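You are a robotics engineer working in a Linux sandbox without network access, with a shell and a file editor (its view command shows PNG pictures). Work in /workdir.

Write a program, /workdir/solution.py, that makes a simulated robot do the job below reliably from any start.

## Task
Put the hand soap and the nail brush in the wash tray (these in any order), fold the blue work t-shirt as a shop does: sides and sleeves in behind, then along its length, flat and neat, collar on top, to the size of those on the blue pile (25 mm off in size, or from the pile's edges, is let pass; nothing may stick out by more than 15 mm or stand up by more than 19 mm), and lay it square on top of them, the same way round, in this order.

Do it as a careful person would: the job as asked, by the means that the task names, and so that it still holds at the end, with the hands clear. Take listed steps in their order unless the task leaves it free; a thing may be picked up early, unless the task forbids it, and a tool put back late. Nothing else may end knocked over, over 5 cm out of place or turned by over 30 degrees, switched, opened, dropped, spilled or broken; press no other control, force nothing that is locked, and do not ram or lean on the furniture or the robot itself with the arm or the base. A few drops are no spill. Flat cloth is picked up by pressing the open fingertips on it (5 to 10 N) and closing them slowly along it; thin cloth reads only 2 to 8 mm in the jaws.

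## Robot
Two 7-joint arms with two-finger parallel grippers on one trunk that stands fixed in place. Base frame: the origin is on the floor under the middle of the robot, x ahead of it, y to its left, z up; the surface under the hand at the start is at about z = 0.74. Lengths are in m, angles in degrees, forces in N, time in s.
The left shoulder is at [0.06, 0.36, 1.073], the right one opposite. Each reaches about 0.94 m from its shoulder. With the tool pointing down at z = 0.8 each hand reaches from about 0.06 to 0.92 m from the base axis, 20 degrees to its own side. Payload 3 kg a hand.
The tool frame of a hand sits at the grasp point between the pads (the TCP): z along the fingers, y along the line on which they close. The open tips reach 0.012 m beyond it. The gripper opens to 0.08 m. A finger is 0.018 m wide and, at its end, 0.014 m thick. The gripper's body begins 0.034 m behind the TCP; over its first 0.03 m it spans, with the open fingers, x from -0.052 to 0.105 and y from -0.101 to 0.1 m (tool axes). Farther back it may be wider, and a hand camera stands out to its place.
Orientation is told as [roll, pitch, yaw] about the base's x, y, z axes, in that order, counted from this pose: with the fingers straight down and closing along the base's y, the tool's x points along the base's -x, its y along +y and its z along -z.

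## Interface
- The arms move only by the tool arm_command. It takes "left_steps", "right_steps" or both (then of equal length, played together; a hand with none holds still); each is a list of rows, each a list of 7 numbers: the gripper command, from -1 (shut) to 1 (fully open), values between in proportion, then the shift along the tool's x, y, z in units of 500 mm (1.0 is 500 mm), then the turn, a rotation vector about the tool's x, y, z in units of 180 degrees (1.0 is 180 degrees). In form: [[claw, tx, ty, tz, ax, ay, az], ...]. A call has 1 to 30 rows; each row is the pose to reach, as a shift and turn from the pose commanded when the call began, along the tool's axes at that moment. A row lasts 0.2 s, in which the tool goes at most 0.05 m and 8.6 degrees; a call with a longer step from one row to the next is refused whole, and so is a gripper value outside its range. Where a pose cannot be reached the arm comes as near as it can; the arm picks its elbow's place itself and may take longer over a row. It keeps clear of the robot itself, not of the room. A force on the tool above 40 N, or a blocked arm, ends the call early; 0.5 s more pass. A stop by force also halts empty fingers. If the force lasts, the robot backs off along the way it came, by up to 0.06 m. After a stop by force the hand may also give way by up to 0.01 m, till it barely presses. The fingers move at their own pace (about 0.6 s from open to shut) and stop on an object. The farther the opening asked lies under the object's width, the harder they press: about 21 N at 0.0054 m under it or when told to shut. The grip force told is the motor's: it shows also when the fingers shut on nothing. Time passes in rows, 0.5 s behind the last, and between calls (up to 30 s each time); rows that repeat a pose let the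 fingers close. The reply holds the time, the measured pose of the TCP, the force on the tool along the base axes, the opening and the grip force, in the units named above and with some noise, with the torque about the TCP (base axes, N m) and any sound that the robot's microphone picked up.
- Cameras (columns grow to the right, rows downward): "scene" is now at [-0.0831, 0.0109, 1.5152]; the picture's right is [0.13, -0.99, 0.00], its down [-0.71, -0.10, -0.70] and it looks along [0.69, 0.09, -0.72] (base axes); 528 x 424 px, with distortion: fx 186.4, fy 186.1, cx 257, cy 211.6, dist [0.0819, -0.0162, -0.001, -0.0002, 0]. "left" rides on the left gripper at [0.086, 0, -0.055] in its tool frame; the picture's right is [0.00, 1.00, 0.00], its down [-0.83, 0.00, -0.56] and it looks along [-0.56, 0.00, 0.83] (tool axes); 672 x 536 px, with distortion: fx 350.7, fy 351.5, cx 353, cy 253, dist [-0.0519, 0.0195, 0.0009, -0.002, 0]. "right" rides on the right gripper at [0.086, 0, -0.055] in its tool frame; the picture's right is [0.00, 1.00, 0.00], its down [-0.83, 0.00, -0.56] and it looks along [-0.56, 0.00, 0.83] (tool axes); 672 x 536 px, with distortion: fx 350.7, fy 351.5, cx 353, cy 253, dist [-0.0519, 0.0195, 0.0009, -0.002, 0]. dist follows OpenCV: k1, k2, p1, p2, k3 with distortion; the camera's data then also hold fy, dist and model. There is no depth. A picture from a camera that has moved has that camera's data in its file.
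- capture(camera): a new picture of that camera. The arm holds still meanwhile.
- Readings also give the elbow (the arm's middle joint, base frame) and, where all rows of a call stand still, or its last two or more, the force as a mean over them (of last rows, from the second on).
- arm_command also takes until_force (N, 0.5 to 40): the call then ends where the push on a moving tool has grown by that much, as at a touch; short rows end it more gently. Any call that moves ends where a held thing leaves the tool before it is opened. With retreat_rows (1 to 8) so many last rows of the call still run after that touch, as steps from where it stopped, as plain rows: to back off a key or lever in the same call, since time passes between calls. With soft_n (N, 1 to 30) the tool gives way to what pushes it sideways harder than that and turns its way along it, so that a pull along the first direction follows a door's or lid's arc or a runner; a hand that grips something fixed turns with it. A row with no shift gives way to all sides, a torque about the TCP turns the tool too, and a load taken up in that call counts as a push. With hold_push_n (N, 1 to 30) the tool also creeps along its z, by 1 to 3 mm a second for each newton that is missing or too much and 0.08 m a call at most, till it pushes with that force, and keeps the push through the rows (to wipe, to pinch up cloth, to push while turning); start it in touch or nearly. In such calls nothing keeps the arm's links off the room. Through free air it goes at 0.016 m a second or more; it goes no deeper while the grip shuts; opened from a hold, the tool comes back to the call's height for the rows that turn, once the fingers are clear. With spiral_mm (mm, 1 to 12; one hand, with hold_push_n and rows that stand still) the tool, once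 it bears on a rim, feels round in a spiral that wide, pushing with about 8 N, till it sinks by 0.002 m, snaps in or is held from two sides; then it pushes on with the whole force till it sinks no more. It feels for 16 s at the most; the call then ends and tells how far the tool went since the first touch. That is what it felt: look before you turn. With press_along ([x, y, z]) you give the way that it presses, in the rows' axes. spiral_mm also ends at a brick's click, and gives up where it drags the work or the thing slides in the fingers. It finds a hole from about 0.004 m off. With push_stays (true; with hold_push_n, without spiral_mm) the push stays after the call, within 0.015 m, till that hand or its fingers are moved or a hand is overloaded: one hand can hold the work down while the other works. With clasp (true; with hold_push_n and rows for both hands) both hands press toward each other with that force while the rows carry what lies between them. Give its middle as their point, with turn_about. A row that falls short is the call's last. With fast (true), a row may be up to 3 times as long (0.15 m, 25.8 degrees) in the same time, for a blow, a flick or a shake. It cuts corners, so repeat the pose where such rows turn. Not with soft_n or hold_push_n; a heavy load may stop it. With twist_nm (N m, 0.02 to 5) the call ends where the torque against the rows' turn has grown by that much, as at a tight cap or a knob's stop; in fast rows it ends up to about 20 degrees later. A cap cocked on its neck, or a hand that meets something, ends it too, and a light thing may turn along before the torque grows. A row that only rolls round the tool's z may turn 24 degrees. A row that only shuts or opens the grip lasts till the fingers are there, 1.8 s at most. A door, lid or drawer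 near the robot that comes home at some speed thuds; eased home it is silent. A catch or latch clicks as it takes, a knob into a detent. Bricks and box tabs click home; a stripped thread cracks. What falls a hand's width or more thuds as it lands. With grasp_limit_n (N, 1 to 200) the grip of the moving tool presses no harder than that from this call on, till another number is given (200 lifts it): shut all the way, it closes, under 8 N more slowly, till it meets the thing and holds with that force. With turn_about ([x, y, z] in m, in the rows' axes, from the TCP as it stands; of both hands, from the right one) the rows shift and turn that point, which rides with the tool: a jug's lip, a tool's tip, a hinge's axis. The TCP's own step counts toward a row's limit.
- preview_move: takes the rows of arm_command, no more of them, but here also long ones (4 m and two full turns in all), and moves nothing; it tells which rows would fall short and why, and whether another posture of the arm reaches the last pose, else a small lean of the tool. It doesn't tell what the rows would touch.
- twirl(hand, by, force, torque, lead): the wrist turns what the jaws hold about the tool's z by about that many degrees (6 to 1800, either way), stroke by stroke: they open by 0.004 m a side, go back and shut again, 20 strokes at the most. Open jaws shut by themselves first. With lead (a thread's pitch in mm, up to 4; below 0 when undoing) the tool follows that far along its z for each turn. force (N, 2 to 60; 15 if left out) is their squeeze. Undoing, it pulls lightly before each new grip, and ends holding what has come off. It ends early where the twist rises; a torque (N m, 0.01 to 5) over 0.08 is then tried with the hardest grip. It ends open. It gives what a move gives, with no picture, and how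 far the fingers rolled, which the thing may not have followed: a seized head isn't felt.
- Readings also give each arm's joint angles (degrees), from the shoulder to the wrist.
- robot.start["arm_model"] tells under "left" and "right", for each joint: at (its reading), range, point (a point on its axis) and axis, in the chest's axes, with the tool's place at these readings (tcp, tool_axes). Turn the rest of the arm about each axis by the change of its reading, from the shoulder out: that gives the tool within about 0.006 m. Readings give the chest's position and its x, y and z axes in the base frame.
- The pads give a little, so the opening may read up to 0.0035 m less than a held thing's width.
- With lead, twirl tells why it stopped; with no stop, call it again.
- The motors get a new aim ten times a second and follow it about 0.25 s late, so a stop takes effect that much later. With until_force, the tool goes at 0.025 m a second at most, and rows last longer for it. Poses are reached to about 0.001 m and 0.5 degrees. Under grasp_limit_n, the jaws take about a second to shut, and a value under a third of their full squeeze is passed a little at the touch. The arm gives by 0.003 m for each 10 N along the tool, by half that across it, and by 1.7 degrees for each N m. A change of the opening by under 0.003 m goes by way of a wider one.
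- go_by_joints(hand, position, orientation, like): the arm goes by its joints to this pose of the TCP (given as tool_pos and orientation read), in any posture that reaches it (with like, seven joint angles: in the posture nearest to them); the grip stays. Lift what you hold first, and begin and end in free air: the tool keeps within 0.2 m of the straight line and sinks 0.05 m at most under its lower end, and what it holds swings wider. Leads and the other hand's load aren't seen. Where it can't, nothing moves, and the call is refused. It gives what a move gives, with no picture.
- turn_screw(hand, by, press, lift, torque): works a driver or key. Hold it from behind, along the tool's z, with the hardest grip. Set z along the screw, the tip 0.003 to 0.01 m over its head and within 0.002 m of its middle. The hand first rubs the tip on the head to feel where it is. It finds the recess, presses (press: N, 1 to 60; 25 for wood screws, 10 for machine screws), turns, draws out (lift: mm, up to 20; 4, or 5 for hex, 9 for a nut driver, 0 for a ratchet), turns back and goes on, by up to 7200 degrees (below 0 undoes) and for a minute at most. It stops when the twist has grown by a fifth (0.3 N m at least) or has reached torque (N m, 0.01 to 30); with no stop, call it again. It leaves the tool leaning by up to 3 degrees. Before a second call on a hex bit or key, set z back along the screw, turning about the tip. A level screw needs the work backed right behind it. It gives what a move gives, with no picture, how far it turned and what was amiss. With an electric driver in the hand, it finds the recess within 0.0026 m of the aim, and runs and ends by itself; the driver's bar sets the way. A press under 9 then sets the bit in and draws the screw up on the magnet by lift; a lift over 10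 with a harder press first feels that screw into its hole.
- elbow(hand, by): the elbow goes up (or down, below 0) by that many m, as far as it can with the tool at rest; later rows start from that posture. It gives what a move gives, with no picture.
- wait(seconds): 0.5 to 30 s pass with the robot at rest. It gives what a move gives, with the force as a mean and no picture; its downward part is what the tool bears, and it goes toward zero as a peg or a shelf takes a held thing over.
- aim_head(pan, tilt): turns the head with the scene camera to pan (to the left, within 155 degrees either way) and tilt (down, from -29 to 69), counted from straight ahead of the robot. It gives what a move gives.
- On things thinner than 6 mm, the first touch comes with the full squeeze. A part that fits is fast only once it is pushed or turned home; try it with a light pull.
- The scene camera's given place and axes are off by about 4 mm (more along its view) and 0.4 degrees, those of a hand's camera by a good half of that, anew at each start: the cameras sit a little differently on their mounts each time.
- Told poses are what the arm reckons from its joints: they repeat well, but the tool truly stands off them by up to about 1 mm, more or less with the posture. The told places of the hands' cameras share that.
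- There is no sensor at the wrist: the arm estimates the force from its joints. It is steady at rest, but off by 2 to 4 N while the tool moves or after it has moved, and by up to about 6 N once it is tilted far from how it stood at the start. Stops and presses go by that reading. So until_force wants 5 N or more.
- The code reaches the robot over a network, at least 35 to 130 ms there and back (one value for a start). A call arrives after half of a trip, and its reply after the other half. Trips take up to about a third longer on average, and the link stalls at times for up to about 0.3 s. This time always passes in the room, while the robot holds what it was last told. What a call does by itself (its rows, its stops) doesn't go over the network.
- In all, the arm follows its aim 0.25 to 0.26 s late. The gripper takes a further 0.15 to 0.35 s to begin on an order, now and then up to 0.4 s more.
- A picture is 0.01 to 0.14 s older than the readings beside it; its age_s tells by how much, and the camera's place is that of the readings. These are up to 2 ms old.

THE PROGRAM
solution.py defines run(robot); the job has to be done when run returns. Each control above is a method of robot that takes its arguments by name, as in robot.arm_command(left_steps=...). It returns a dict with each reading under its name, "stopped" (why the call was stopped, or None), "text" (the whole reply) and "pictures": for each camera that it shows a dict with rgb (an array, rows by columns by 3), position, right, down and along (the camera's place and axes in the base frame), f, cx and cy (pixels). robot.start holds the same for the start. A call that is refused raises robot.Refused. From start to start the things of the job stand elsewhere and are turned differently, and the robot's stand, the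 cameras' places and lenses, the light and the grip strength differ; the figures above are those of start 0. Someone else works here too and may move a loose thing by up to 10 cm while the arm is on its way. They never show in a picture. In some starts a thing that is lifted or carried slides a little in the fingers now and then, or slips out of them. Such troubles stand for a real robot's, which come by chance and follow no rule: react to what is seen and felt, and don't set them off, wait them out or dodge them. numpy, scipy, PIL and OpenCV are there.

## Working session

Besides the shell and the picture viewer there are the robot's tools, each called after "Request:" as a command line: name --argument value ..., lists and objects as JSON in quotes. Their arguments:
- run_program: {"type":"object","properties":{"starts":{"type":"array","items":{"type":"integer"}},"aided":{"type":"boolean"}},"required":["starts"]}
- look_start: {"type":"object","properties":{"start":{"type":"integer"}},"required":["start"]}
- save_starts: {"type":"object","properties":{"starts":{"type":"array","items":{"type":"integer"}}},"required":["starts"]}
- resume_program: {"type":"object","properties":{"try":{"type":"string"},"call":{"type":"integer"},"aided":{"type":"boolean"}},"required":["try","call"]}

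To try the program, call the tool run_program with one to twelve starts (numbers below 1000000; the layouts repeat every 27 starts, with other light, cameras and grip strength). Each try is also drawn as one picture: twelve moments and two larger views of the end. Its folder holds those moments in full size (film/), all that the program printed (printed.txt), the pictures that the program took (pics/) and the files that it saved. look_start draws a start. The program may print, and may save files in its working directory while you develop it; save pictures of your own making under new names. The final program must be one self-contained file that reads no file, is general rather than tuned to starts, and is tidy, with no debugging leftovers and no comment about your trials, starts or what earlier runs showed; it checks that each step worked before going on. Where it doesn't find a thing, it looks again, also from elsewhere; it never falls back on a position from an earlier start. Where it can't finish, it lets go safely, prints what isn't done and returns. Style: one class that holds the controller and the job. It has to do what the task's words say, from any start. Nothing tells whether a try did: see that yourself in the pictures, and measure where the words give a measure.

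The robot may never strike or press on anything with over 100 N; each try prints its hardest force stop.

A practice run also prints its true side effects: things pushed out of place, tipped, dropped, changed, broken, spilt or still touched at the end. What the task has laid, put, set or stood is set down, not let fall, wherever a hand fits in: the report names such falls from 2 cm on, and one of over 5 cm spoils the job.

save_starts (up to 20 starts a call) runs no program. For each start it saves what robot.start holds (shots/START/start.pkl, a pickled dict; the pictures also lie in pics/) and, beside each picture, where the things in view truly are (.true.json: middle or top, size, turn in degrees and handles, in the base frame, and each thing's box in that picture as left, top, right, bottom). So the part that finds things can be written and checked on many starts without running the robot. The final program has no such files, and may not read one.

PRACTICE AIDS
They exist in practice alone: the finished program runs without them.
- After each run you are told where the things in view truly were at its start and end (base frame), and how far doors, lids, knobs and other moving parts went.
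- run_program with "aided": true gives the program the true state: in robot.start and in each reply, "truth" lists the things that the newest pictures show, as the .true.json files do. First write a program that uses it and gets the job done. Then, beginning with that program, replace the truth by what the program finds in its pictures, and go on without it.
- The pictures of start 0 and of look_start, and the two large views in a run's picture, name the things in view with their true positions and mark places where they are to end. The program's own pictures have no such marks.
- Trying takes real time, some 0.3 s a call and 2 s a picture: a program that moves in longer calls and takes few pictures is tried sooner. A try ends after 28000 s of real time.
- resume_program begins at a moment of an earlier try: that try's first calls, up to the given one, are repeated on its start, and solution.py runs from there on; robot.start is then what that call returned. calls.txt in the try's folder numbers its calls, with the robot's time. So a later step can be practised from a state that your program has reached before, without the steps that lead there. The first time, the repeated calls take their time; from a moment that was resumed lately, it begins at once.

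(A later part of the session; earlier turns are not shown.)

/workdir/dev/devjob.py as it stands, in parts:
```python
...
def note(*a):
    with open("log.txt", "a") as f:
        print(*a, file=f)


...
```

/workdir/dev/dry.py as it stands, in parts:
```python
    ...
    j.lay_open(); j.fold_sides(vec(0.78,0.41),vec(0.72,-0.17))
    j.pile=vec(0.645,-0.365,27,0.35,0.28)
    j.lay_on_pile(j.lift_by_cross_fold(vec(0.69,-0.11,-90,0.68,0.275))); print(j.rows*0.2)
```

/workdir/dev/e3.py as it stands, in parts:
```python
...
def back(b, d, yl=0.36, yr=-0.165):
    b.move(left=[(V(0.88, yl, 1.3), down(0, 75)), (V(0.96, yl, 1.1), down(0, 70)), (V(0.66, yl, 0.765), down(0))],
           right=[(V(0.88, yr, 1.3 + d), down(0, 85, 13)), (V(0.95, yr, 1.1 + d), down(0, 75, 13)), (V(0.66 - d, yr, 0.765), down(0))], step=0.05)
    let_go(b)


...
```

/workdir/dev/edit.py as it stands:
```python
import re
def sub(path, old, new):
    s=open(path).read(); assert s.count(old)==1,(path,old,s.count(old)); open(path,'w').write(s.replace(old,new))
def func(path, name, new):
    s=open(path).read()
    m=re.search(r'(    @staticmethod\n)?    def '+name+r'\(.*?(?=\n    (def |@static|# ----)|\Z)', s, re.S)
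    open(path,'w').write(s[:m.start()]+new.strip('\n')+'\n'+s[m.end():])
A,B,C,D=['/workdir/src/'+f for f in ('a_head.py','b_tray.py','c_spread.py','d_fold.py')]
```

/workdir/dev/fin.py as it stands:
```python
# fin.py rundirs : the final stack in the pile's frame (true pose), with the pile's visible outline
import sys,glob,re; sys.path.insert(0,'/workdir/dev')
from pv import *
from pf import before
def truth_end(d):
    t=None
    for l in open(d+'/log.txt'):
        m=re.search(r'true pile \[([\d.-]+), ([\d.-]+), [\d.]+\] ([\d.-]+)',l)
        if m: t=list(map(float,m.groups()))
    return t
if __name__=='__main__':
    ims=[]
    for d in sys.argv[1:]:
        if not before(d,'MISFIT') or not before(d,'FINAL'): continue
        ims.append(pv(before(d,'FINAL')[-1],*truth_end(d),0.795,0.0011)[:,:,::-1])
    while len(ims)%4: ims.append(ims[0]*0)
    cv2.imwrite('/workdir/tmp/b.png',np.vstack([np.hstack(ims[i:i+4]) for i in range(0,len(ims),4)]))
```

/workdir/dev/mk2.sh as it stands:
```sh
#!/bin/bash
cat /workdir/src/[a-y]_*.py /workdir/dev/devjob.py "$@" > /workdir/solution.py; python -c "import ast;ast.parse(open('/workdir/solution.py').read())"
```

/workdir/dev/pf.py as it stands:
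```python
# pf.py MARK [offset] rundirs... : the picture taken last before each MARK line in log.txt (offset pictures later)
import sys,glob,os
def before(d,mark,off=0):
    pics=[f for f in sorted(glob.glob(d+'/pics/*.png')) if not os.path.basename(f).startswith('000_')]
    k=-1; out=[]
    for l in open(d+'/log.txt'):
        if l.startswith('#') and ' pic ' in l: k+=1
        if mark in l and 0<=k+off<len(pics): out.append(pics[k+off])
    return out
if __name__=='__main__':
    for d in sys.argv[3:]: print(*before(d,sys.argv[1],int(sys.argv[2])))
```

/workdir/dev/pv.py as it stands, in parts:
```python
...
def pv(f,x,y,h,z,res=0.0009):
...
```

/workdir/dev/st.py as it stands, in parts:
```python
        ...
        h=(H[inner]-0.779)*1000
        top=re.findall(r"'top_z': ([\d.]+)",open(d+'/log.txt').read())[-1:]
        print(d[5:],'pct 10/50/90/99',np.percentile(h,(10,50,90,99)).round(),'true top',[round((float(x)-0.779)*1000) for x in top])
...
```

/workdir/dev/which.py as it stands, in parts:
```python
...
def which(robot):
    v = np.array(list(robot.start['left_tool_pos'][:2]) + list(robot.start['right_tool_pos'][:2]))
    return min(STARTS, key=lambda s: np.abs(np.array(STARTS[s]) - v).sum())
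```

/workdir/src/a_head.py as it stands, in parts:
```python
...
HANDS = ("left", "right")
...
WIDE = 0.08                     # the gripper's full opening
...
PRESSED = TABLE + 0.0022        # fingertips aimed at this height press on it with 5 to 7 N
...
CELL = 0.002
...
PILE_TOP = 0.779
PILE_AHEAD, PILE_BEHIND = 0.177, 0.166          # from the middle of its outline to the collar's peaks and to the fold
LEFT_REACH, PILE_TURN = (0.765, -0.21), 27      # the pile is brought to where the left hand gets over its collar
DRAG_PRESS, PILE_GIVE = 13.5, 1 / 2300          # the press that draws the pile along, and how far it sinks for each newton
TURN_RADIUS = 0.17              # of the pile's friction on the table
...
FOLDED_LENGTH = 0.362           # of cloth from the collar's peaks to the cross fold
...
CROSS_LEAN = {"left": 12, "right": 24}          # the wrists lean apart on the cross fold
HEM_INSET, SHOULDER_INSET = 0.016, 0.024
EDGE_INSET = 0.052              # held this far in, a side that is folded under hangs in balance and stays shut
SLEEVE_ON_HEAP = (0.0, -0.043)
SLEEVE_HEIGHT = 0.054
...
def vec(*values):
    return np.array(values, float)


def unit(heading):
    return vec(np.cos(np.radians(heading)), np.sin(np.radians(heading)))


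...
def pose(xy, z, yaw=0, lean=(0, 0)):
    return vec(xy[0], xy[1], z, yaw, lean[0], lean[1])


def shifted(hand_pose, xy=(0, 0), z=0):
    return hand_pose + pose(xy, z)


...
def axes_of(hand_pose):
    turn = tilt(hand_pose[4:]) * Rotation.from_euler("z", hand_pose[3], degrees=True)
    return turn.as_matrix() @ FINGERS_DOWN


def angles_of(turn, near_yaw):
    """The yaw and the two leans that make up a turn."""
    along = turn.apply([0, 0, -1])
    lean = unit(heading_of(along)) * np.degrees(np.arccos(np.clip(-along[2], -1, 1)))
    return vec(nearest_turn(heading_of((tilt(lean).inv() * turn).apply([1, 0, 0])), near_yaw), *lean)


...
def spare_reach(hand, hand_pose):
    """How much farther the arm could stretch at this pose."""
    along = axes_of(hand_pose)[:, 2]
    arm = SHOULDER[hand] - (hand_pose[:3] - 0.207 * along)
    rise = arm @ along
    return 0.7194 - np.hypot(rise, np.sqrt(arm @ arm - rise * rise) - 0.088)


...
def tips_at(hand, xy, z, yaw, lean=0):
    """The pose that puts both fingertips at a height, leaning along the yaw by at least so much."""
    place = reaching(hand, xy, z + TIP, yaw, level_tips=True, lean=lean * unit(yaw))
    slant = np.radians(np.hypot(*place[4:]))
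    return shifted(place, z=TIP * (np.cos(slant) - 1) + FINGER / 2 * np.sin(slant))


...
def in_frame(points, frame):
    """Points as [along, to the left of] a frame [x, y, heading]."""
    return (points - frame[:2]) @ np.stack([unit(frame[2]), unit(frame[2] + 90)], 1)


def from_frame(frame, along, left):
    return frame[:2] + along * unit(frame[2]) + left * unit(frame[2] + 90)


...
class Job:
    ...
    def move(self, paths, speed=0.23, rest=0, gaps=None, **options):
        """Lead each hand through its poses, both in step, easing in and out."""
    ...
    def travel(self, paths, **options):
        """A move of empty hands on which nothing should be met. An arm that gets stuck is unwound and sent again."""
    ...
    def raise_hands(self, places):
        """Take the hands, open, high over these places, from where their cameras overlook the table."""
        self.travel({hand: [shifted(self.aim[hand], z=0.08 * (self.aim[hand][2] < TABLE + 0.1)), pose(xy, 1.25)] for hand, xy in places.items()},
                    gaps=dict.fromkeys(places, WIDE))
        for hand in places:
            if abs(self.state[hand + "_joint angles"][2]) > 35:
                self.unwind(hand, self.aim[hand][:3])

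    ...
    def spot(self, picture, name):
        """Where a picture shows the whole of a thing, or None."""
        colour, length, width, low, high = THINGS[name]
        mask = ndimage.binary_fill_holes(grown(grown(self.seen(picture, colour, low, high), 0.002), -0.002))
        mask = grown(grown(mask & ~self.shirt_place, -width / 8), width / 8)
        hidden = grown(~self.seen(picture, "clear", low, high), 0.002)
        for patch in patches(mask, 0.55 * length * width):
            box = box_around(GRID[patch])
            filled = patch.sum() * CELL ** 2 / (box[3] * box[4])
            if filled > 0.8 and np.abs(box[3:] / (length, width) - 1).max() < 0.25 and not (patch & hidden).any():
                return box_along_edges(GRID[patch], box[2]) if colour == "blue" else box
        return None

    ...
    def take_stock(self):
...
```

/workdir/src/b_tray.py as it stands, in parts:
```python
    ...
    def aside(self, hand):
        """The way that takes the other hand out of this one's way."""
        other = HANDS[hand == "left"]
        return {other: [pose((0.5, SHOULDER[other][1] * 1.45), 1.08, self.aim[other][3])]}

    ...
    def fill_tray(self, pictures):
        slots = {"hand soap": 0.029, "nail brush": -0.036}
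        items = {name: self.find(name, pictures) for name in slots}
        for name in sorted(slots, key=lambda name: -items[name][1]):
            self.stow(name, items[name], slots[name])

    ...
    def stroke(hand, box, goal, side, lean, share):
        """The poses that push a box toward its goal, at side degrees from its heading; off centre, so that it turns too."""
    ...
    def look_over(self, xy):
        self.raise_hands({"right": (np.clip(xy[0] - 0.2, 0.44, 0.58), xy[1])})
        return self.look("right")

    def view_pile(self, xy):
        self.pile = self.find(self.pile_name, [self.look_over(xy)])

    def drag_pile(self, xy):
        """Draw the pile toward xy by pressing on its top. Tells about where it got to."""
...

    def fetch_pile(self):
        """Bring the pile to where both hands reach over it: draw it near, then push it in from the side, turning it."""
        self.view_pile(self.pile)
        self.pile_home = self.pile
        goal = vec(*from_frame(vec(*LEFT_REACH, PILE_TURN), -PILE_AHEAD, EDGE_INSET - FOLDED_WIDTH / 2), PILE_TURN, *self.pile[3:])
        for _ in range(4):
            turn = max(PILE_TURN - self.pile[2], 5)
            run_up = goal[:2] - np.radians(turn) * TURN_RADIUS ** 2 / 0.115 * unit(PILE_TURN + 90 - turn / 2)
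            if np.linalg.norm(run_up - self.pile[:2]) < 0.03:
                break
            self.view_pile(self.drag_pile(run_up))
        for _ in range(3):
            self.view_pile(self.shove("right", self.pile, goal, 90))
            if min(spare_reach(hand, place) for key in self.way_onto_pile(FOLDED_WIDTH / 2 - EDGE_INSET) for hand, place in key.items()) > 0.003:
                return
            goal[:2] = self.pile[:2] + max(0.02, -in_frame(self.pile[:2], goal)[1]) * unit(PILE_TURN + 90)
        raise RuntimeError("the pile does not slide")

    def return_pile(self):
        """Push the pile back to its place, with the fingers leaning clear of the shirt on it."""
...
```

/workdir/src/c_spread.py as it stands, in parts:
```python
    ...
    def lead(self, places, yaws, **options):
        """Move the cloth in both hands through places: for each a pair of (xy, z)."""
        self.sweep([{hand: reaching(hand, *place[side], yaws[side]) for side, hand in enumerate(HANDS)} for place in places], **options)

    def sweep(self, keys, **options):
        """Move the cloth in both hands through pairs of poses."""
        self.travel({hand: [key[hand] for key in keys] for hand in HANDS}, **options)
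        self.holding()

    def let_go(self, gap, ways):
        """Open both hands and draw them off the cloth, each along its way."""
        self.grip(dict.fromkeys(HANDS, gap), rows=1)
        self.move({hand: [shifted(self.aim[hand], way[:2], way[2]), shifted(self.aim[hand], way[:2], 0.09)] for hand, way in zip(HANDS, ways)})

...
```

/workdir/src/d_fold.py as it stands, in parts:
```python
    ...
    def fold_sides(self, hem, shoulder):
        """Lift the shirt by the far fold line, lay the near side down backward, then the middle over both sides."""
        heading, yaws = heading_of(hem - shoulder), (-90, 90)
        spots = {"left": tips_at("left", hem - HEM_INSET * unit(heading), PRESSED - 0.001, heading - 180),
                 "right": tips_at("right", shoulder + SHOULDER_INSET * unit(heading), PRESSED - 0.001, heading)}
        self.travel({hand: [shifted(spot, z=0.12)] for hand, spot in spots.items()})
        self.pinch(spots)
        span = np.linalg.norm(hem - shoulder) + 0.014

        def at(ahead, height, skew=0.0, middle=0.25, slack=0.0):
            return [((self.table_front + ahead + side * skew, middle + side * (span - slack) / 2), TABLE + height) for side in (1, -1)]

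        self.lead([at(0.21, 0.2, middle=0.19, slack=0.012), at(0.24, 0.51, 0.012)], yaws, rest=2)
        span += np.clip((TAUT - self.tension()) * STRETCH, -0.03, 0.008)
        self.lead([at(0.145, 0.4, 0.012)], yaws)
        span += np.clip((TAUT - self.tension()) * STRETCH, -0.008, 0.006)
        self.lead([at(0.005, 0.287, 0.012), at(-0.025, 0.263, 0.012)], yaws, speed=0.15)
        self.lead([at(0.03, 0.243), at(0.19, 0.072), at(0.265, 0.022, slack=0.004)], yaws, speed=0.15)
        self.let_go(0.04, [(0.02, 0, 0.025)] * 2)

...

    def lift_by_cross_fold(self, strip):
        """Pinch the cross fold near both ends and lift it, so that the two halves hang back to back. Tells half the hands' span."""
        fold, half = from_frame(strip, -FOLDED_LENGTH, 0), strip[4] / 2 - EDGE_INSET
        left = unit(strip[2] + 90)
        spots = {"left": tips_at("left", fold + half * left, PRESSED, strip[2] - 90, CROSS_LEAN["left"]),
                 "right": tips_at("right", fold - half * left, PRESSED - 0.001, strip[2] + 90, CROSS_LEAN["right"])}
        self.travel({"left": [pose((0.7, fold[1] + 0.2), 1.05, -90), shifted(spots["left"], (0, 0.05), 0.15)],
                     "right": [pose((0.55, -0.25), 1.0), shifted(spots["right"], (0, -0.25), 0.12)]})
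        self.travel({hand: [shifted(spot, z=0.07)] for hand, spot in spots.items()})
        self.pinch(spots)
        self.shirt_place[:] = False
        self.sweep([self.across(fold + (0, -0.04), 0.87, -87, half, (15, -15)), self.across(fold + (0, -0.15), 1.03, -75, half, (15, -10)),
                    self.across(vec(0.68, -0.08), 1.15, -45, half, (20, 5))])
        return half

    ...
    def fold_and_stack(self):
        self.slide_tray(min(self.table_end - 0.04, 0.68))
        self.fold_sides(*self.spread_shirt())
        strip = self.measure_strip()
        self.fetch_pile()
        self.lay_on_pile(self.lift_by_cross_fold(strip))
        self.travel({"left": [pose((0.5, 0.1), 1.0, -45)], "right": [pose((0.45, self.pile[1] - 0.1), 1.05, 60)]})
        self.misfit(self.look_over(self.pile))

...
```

View /workdir/tmp/b.png

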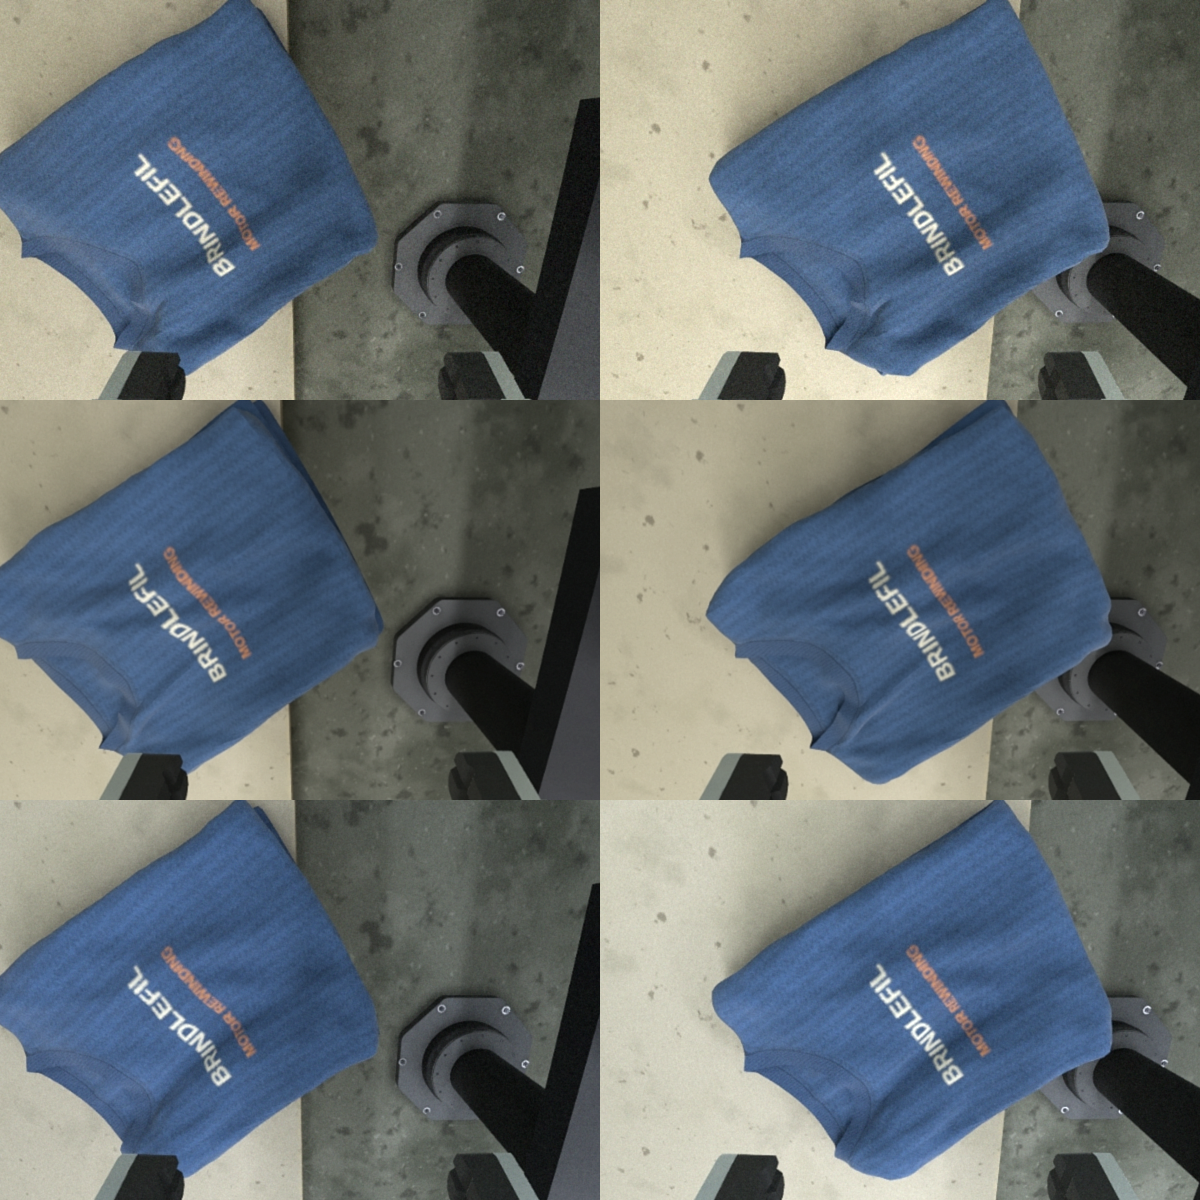

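```bash
cd /workdir; cat > dev/ba.py <<'E'
# ba.py rundirs: the stack before and after the return, in the true pile frame -> tmp/b.png
import sys,re; sys.path.insert(0,'/workdir/dev')
from pv import *
from pf import before
from fin import truth_end
top=[];bot=[]
for d in sys.argv[1:]:
    t=None;tops=[]
    for l in open(d+'/log.txt'):
        if 'MISFIT' in l: tm=t; tops.append('|')
        m=re.search(r'true pile \[([\d.-]+), ([\d.-]+), [\d.]+\] ([\d.-]+)',l)
        if m: t=list(map(float,m.groups()))
        m=re.search(r"'top_z': ([\d.]+)",l)
        if m: tops.append(m.group(1))
    if '|' not in tops: continue
    i=tops.index('|'); print(d,tops[i-1],tops[-1])
    top.append(pv(before(d,'MISFIT')[-1],*tm,0.8,0.0016)[:,:,::-1]); bot.append(pv(before(d,'FINAL')[-1],*truth_end(d),0.8,0.0016)[:,:,::-1])
while len(top)%6: top.append(top[0]*0); bot.append(top[0]*0)
cv2.imwrite('/workdir/tmp/b.png',np.vstack([np.hstack(r[i:i+6]) for i in range(0,len(top),6) for r in (top,bot)]))
E
python dev/ba.py runs/032_start{2,3,5,13,22,25}
```

```text
runs/032_start2 0.829 0.828
runs/032_start3 0.829 0.828
runs/032_start5 0.818 0.818
runs/032_start13 0.823 0.822
runs/032_start22 0.834 0.833
runs/032_start25 0.822 0.822
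```

View /workdir/tmp/b.png

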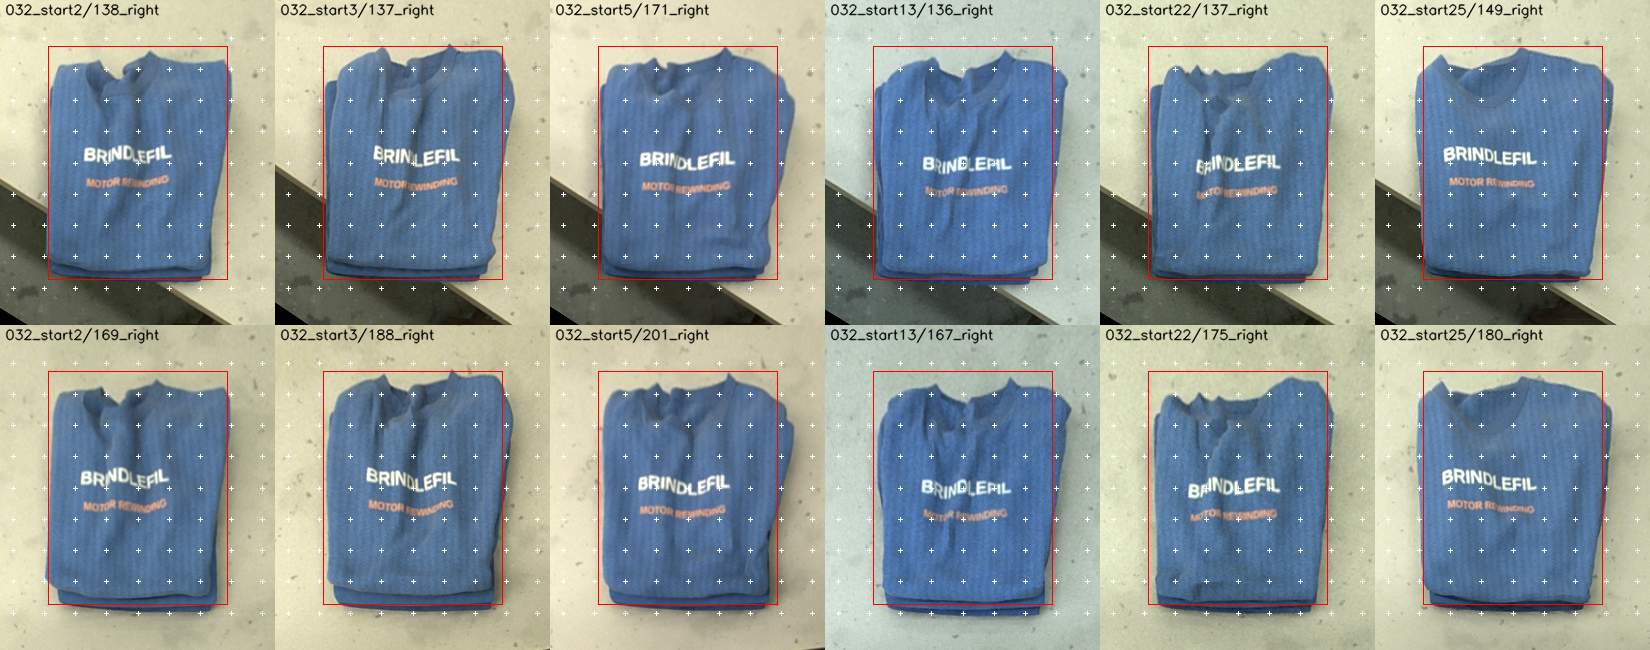

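```bash
cd /workdir
python - <<'E'
import sys; sys.path.insert(0,'dev')
from edit import *
sub(A,'''and not (patch & hidden).any():''','''and (patch & hidden).sum() * CELL < width / 8:''')
sub(A,'''LEFT_REACH, PILE_TURN = (0.765, -0.21), 27      # the pile is brought to where the left hand gets over its collar
''','''WORK_PLACE = (0.627, -0.341, 31.5)              # the pile is brought here, where the left hand gets over its collar
''')
sub(A,'''EDGE_INSET = 0.052              # held this far in, a side that is folded under hangs in balance and stays shut
''','''HALF_SPAN = 0.07                # held this far from the middle line, a side that is folded under hangs in balance and stays shut
''')
func(B,'fetch_pile','''
    def fetch_pile(self):
        """Bring the pile to where both hands reach over it: draw it near, then push it in from the side, turning it."""
        self.view_pile(self.pile)
        self.pile_home = self.pile
        goal = vec(*WORK_PLACE, *self.pile[3:])
        for _ in range(4):
            turn = max(goal[2] - self.pile[2], 5)
            run_up = goal[:2] - np.radians(turn) * TURN_RADIUS ** 2 / 0.115 * unit(goal[2] + 90 - turn / 2)
            if np.linalg.norm(run_up - self.pile[:2]) < 0.03:
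                break
            self.view_pile(self.drag_pile(run_up))
        for _ in range(3):
            self.view_pile(self.shove("right", self.pile, goal, 90))
            if min(spare_reach(hand, place) for key in self.way_onto_pile() for hand, place in key.items()) > 0.003:
                return
            goal[:2] = self.pile[:2] + max(0.02, -in_frame(self.pile[:2], goal)[1]) * unit(goal[2] + 90)
        raise RuntimeError("the pile does not slide")
''')
sub(B,"0.44, 0.58","0.42, 0.58")
func(D,'across','''
    @staticmethod
    def across(middle, z, heading, pitches):
        """Both hands' poses on a fold that lies across a heading. They pitch about it, and swing its ends ahead no more than their reach asks."""
        poses = {}
        for hand, side, pitch in zip(HANDS, (1, -1), pitches):
            pinched = Rotation.from_euler("zx", (-90 * side, -CROSS_LEAN[hand] * side), degrees=True)
            turns = [Rotation.from_euler("yz", (-pitch, heading - swing * side), degrees=True) * pinched for swing in range(0, 30, 2)]
            options = [vec(*middle + side * (HALF_SPAN + 0.002) * unit(heading + 90), z, *angles_of(turn, heading - 90 * side)) for turn in turns]
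            poses[hand] = max(options, key=lambda option: min(spare_reach(hand, option), 0.008))
        return poses
''')
func(D,'lift_by_cross_fold','''
    def lift_by_cross_fold(self, strip):
        """Pinch the cross fold on both sides and lift it, so that the two halves hang back to back."""
        fold, left = from_frame(strip, -FOLDED_LENGTH, 0), HALF_SPAN * unit(strip[2] + 90)
        spots = {"left": tips_at("left", fold + left, PRESSED, strip[2] - 90, CROSS_LEAN["left"]),
                 "right": tips_at("right", fold - left, PRESSED - 0.001, strip[2] + 90, CROSS_LEAN["right"])}
        self.travel({"left": [pose((0.7, fold[1] + 0.2), 1.05, -90), shifted(spots["left"], (0, 0.05), 0.15)],
                     "right": [pose((0.55, -0.25), 1.0), shifted(spots["right"], (0, -0.25), 0.12)]})
        self.travel({hand: [shifted(spot, z=0.07)] for hand, spot in spots.items()})
        self.pinch(spots)
        self.shirt_place[:] = False
        self.sweep([self.across(fold + (0, -0.04), 0.87, -87, (15, -15)), self.across(fold + (0, -0.15), 1.03, -75, (15, -10)),
                    self.across(vec(0.68, -0.08), 1.15, -45, (20, 5))])
''')
func(D,'way_onto_pile','''
    def way_onto_pile(self):
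        """The poses that lay the hanging shirt on the pile, the collar first, and draw it smooth toward the near edge."""
        return [self.across(from_frame(self.pile, ahead - PILE_BEHIND, 0), PILE_TOP + height, self.pile[2], pitches) for ahead, height, pitches in LAY]
''')
sub(A,'''HEM_INSET, SH''','''# The hands' way onto the pile: how far ahead of its near edge, how high over it, and how far the left and the right one pitch.
LAY = ((0.345, 0.37, (62, 45)), (0.335, 0.33, (60, 45)), (0.18, 0.195, (45, 42)), (0.065, 0.075, (40, 42)), (0.015, 0.03, (40, 45)))
HEM_INSET, SH''')
func(D,'lay_on_pile','''
    def lay_on_pile(self):
        above, *way = self.way_onto_pile()
        self.sweep([self.across(vec(0.72, -0.18), 1.16, -5, (42, 25)), above], rest=3)
        self.pile_name = "pile with the shirt"
        self.sweep(way, speed=0.14)
        self.let_go(0.026, [-axes_of(self.aim[hand])[:, 2] * (0.045, 0.045, 0.022) for hand in HANDS])
''')
sub(D,'''        self.lay_on_pile(self.lift_by_cross_fold(strip))
''','''        self.lift_by_cross_fold(strip)
        self.lay_on_pile()
''')
sub(D,'''        self.lead([at(0.145, 0.4, 0.012)], yaws)''','''        self.lead([at(0.145, 0.4, 0.012, 0.268)], yaws)''')
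sub(D,'''        self.lead([at(0.005, 0.287, 0.012), at(-0.025, 0.263, 0.012)], yaws, speed=0.15)
        self.lead([at(0.03, 0.243), at(0.19, 0.072),''','''        self.lead([at(0.005, 0.287, 0.012, 0.268), at(-0.025, 0.263, 0.012, 0.268)], yaws, speed=0.15)
        self.lead([at(0.03, 0.243, middle=0.262), at(0.19, 0.072),''')
sub(D,"at(0.24, 0.51, 0.012)","at(0.24, 0.51, 0.012, 0.26)")
s=open('dev/dry.py').read().replace("j.pile=vec(0.645,-0.365,27,0.35,0.28)","j.pile=vec(0.621,-0.337,35,0.35,0.28)").replace("j.lay_on_pile(j.lift_by_cross_fold(vec(0.69,-0.11,-90,0.68,0.275)))","j.lift_by_cross_fold(vec(0.69,-0.105,-90,0.68,0.275)); j.lay_on_pile()")
open('dev/dry.py','w').write(s)
E
python dev/dry.py
cat > dev/r16.py <<'E'


class X(Dev):
    leans, pace, rise, low = (14, 10), 0.1, 0, 0
    stops = 0
    def holding(self): note("        Q", self.state["left_joint angles"], self.state["right_joint angles"])
    def pinch(self, spots, gap=WIDE):
        self.travel({h: [shifted(s, z=0.075)] for h, s in spots.items()}); self.gap = dict.fromkeys(HANDS, 0); self.holding()
    def pair(self):
        t = self.robot.capture(camera="right")["truth"]; t = t["things"] if isinstance(t, dict) else t; self.calls += 1
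        note(f"#{self.calls} pic right")
        p = sorted([(*x["centre"], x["yaw"] + 90) for x in t if x["name"] == "folded blue t-shirt"], key=lambda x: x[2])
        return (1000 * in_frame(vec(*p[1][:2]), vec(*p[0][:2], p[0][3]))).round() if len(p) == 2 else None
    def shove(self, hand, box, goal, side, lean=0):
        if not lean: return super().shove(hand, box, goal, side)
        lean = self.leans[side == 0]
        strokes = [self.stroke(hand, box, goal, side, lean, share) for share in (1, 0.6, 0.3, 0)]
        start, *path = max(strokes, key=lambda path: min(0, *(spare_reach(hand, place) for place in path)))
        start = shifted(start, z=self.low)
        path = [shifted(p, z=self.low + self.rise * k) for p, k in zip(path, (0, 0.3, 0.7, 1))]
        self.travel({hand: [shifted(start, z=0.09), shifted(start, z=0.03)], **self.aside(hand)}, gaps={hand: WIDE})
        if self.move({hand: [start]}, until_force=8):
            ok = self.move({hand: path}, speed=self.pace)
            self.log.append(f"{side:.0f}:{100 * np.linalg.norm(self.aim[hand][:2] - path[0][:2]):.0f}{'' if ok else '!'}")
        end = self.aim[hand]
        clear = shifted(end, -0.015 * unit(box[2] + side), 0.004)
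        self.travel({hand: [clear, shifted(clear, z=0.08)]})
        return box[:2] + end[:2] - path[0][:2]


def run(robot):
    global WORK_PLACE, LAY, PILE_TOP
    j = X(robot); n = which(robot)
    j.fill_tray(j.take_stock())
    WORK_PLACE = (0.635, -0.43, 31.5)
    keep, j.way_onto_pile = j.way_onto_pile, lambda: [{"right": pose((0.6, -0.3), 0.9)}]
    j.view_pile(j.pile); home = j.pile
    for k in range(2):
        v = (((14, 10), 0.1, 0, 0), ((14, 10), 0.05, 0, 0), ((0, 0), 0.1, 0, 0), ((24, 22), 0.1, 0, 0.0003), ((14, 10), 0.1, 0.003, -0.001), ((7, 5), 0.07, 0.002, -0.0005))[(n + 3 * k) % 6]
        j.leans, j.pace, j.rise, j.low = v; j.log = []
        try:
            j.fetch_pile(); a = j.pair(); at = j.pile[:3]; j.pile_home = home
            j.return_pile(); print(v, *j.log, "pair", a, j.pair(), "at", at, "off", j.pile[:3] - home[:3])
        except Exception as e:
            print(v, *j.log, e)
    j.way_onto_pile = keep
    top = ((62, 45), (60, 60), (50, 50), (72, 55))[n % 4]
    LAY = ((0.345, 0.37, top), (0.335, 0.33, top), *LAY[2:4], (0.015, 0.07, (40, 45)))
    j.pile = vec(0.621, -0.337, 35, 0.35, 0.28) + (n // 4 - 1) * vec(0.007, -0.007, -2, 0, 0)
    try:
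        j.raise_hands({"left": (0.55, 0.4), "right": (0.44, -0.35)})
        j.lift_by_cross_fold(vec(0.69, -0.105, -90, 0.69, 0.26)); j.lay_on_pile(); print("kin ok", top)
    except Exception as e:
        print("kin FAIL", top); note(traceback.format_exc())
E
dev/mk2.sh dev/which.py dev/r16.py
```

```text
['fold_sides', 'let_go'] right step 0.033 turn 0.0 spare -0.002 [ 0.819 -0.053  0.852 90.     3.695  1.533]
['lift_by_cross_fold'] right step 0.03 turn 7.4 spare 0.003 [ 0.62   0.007  0.876  0.    26.     0.   ]
65.60000000000001
```

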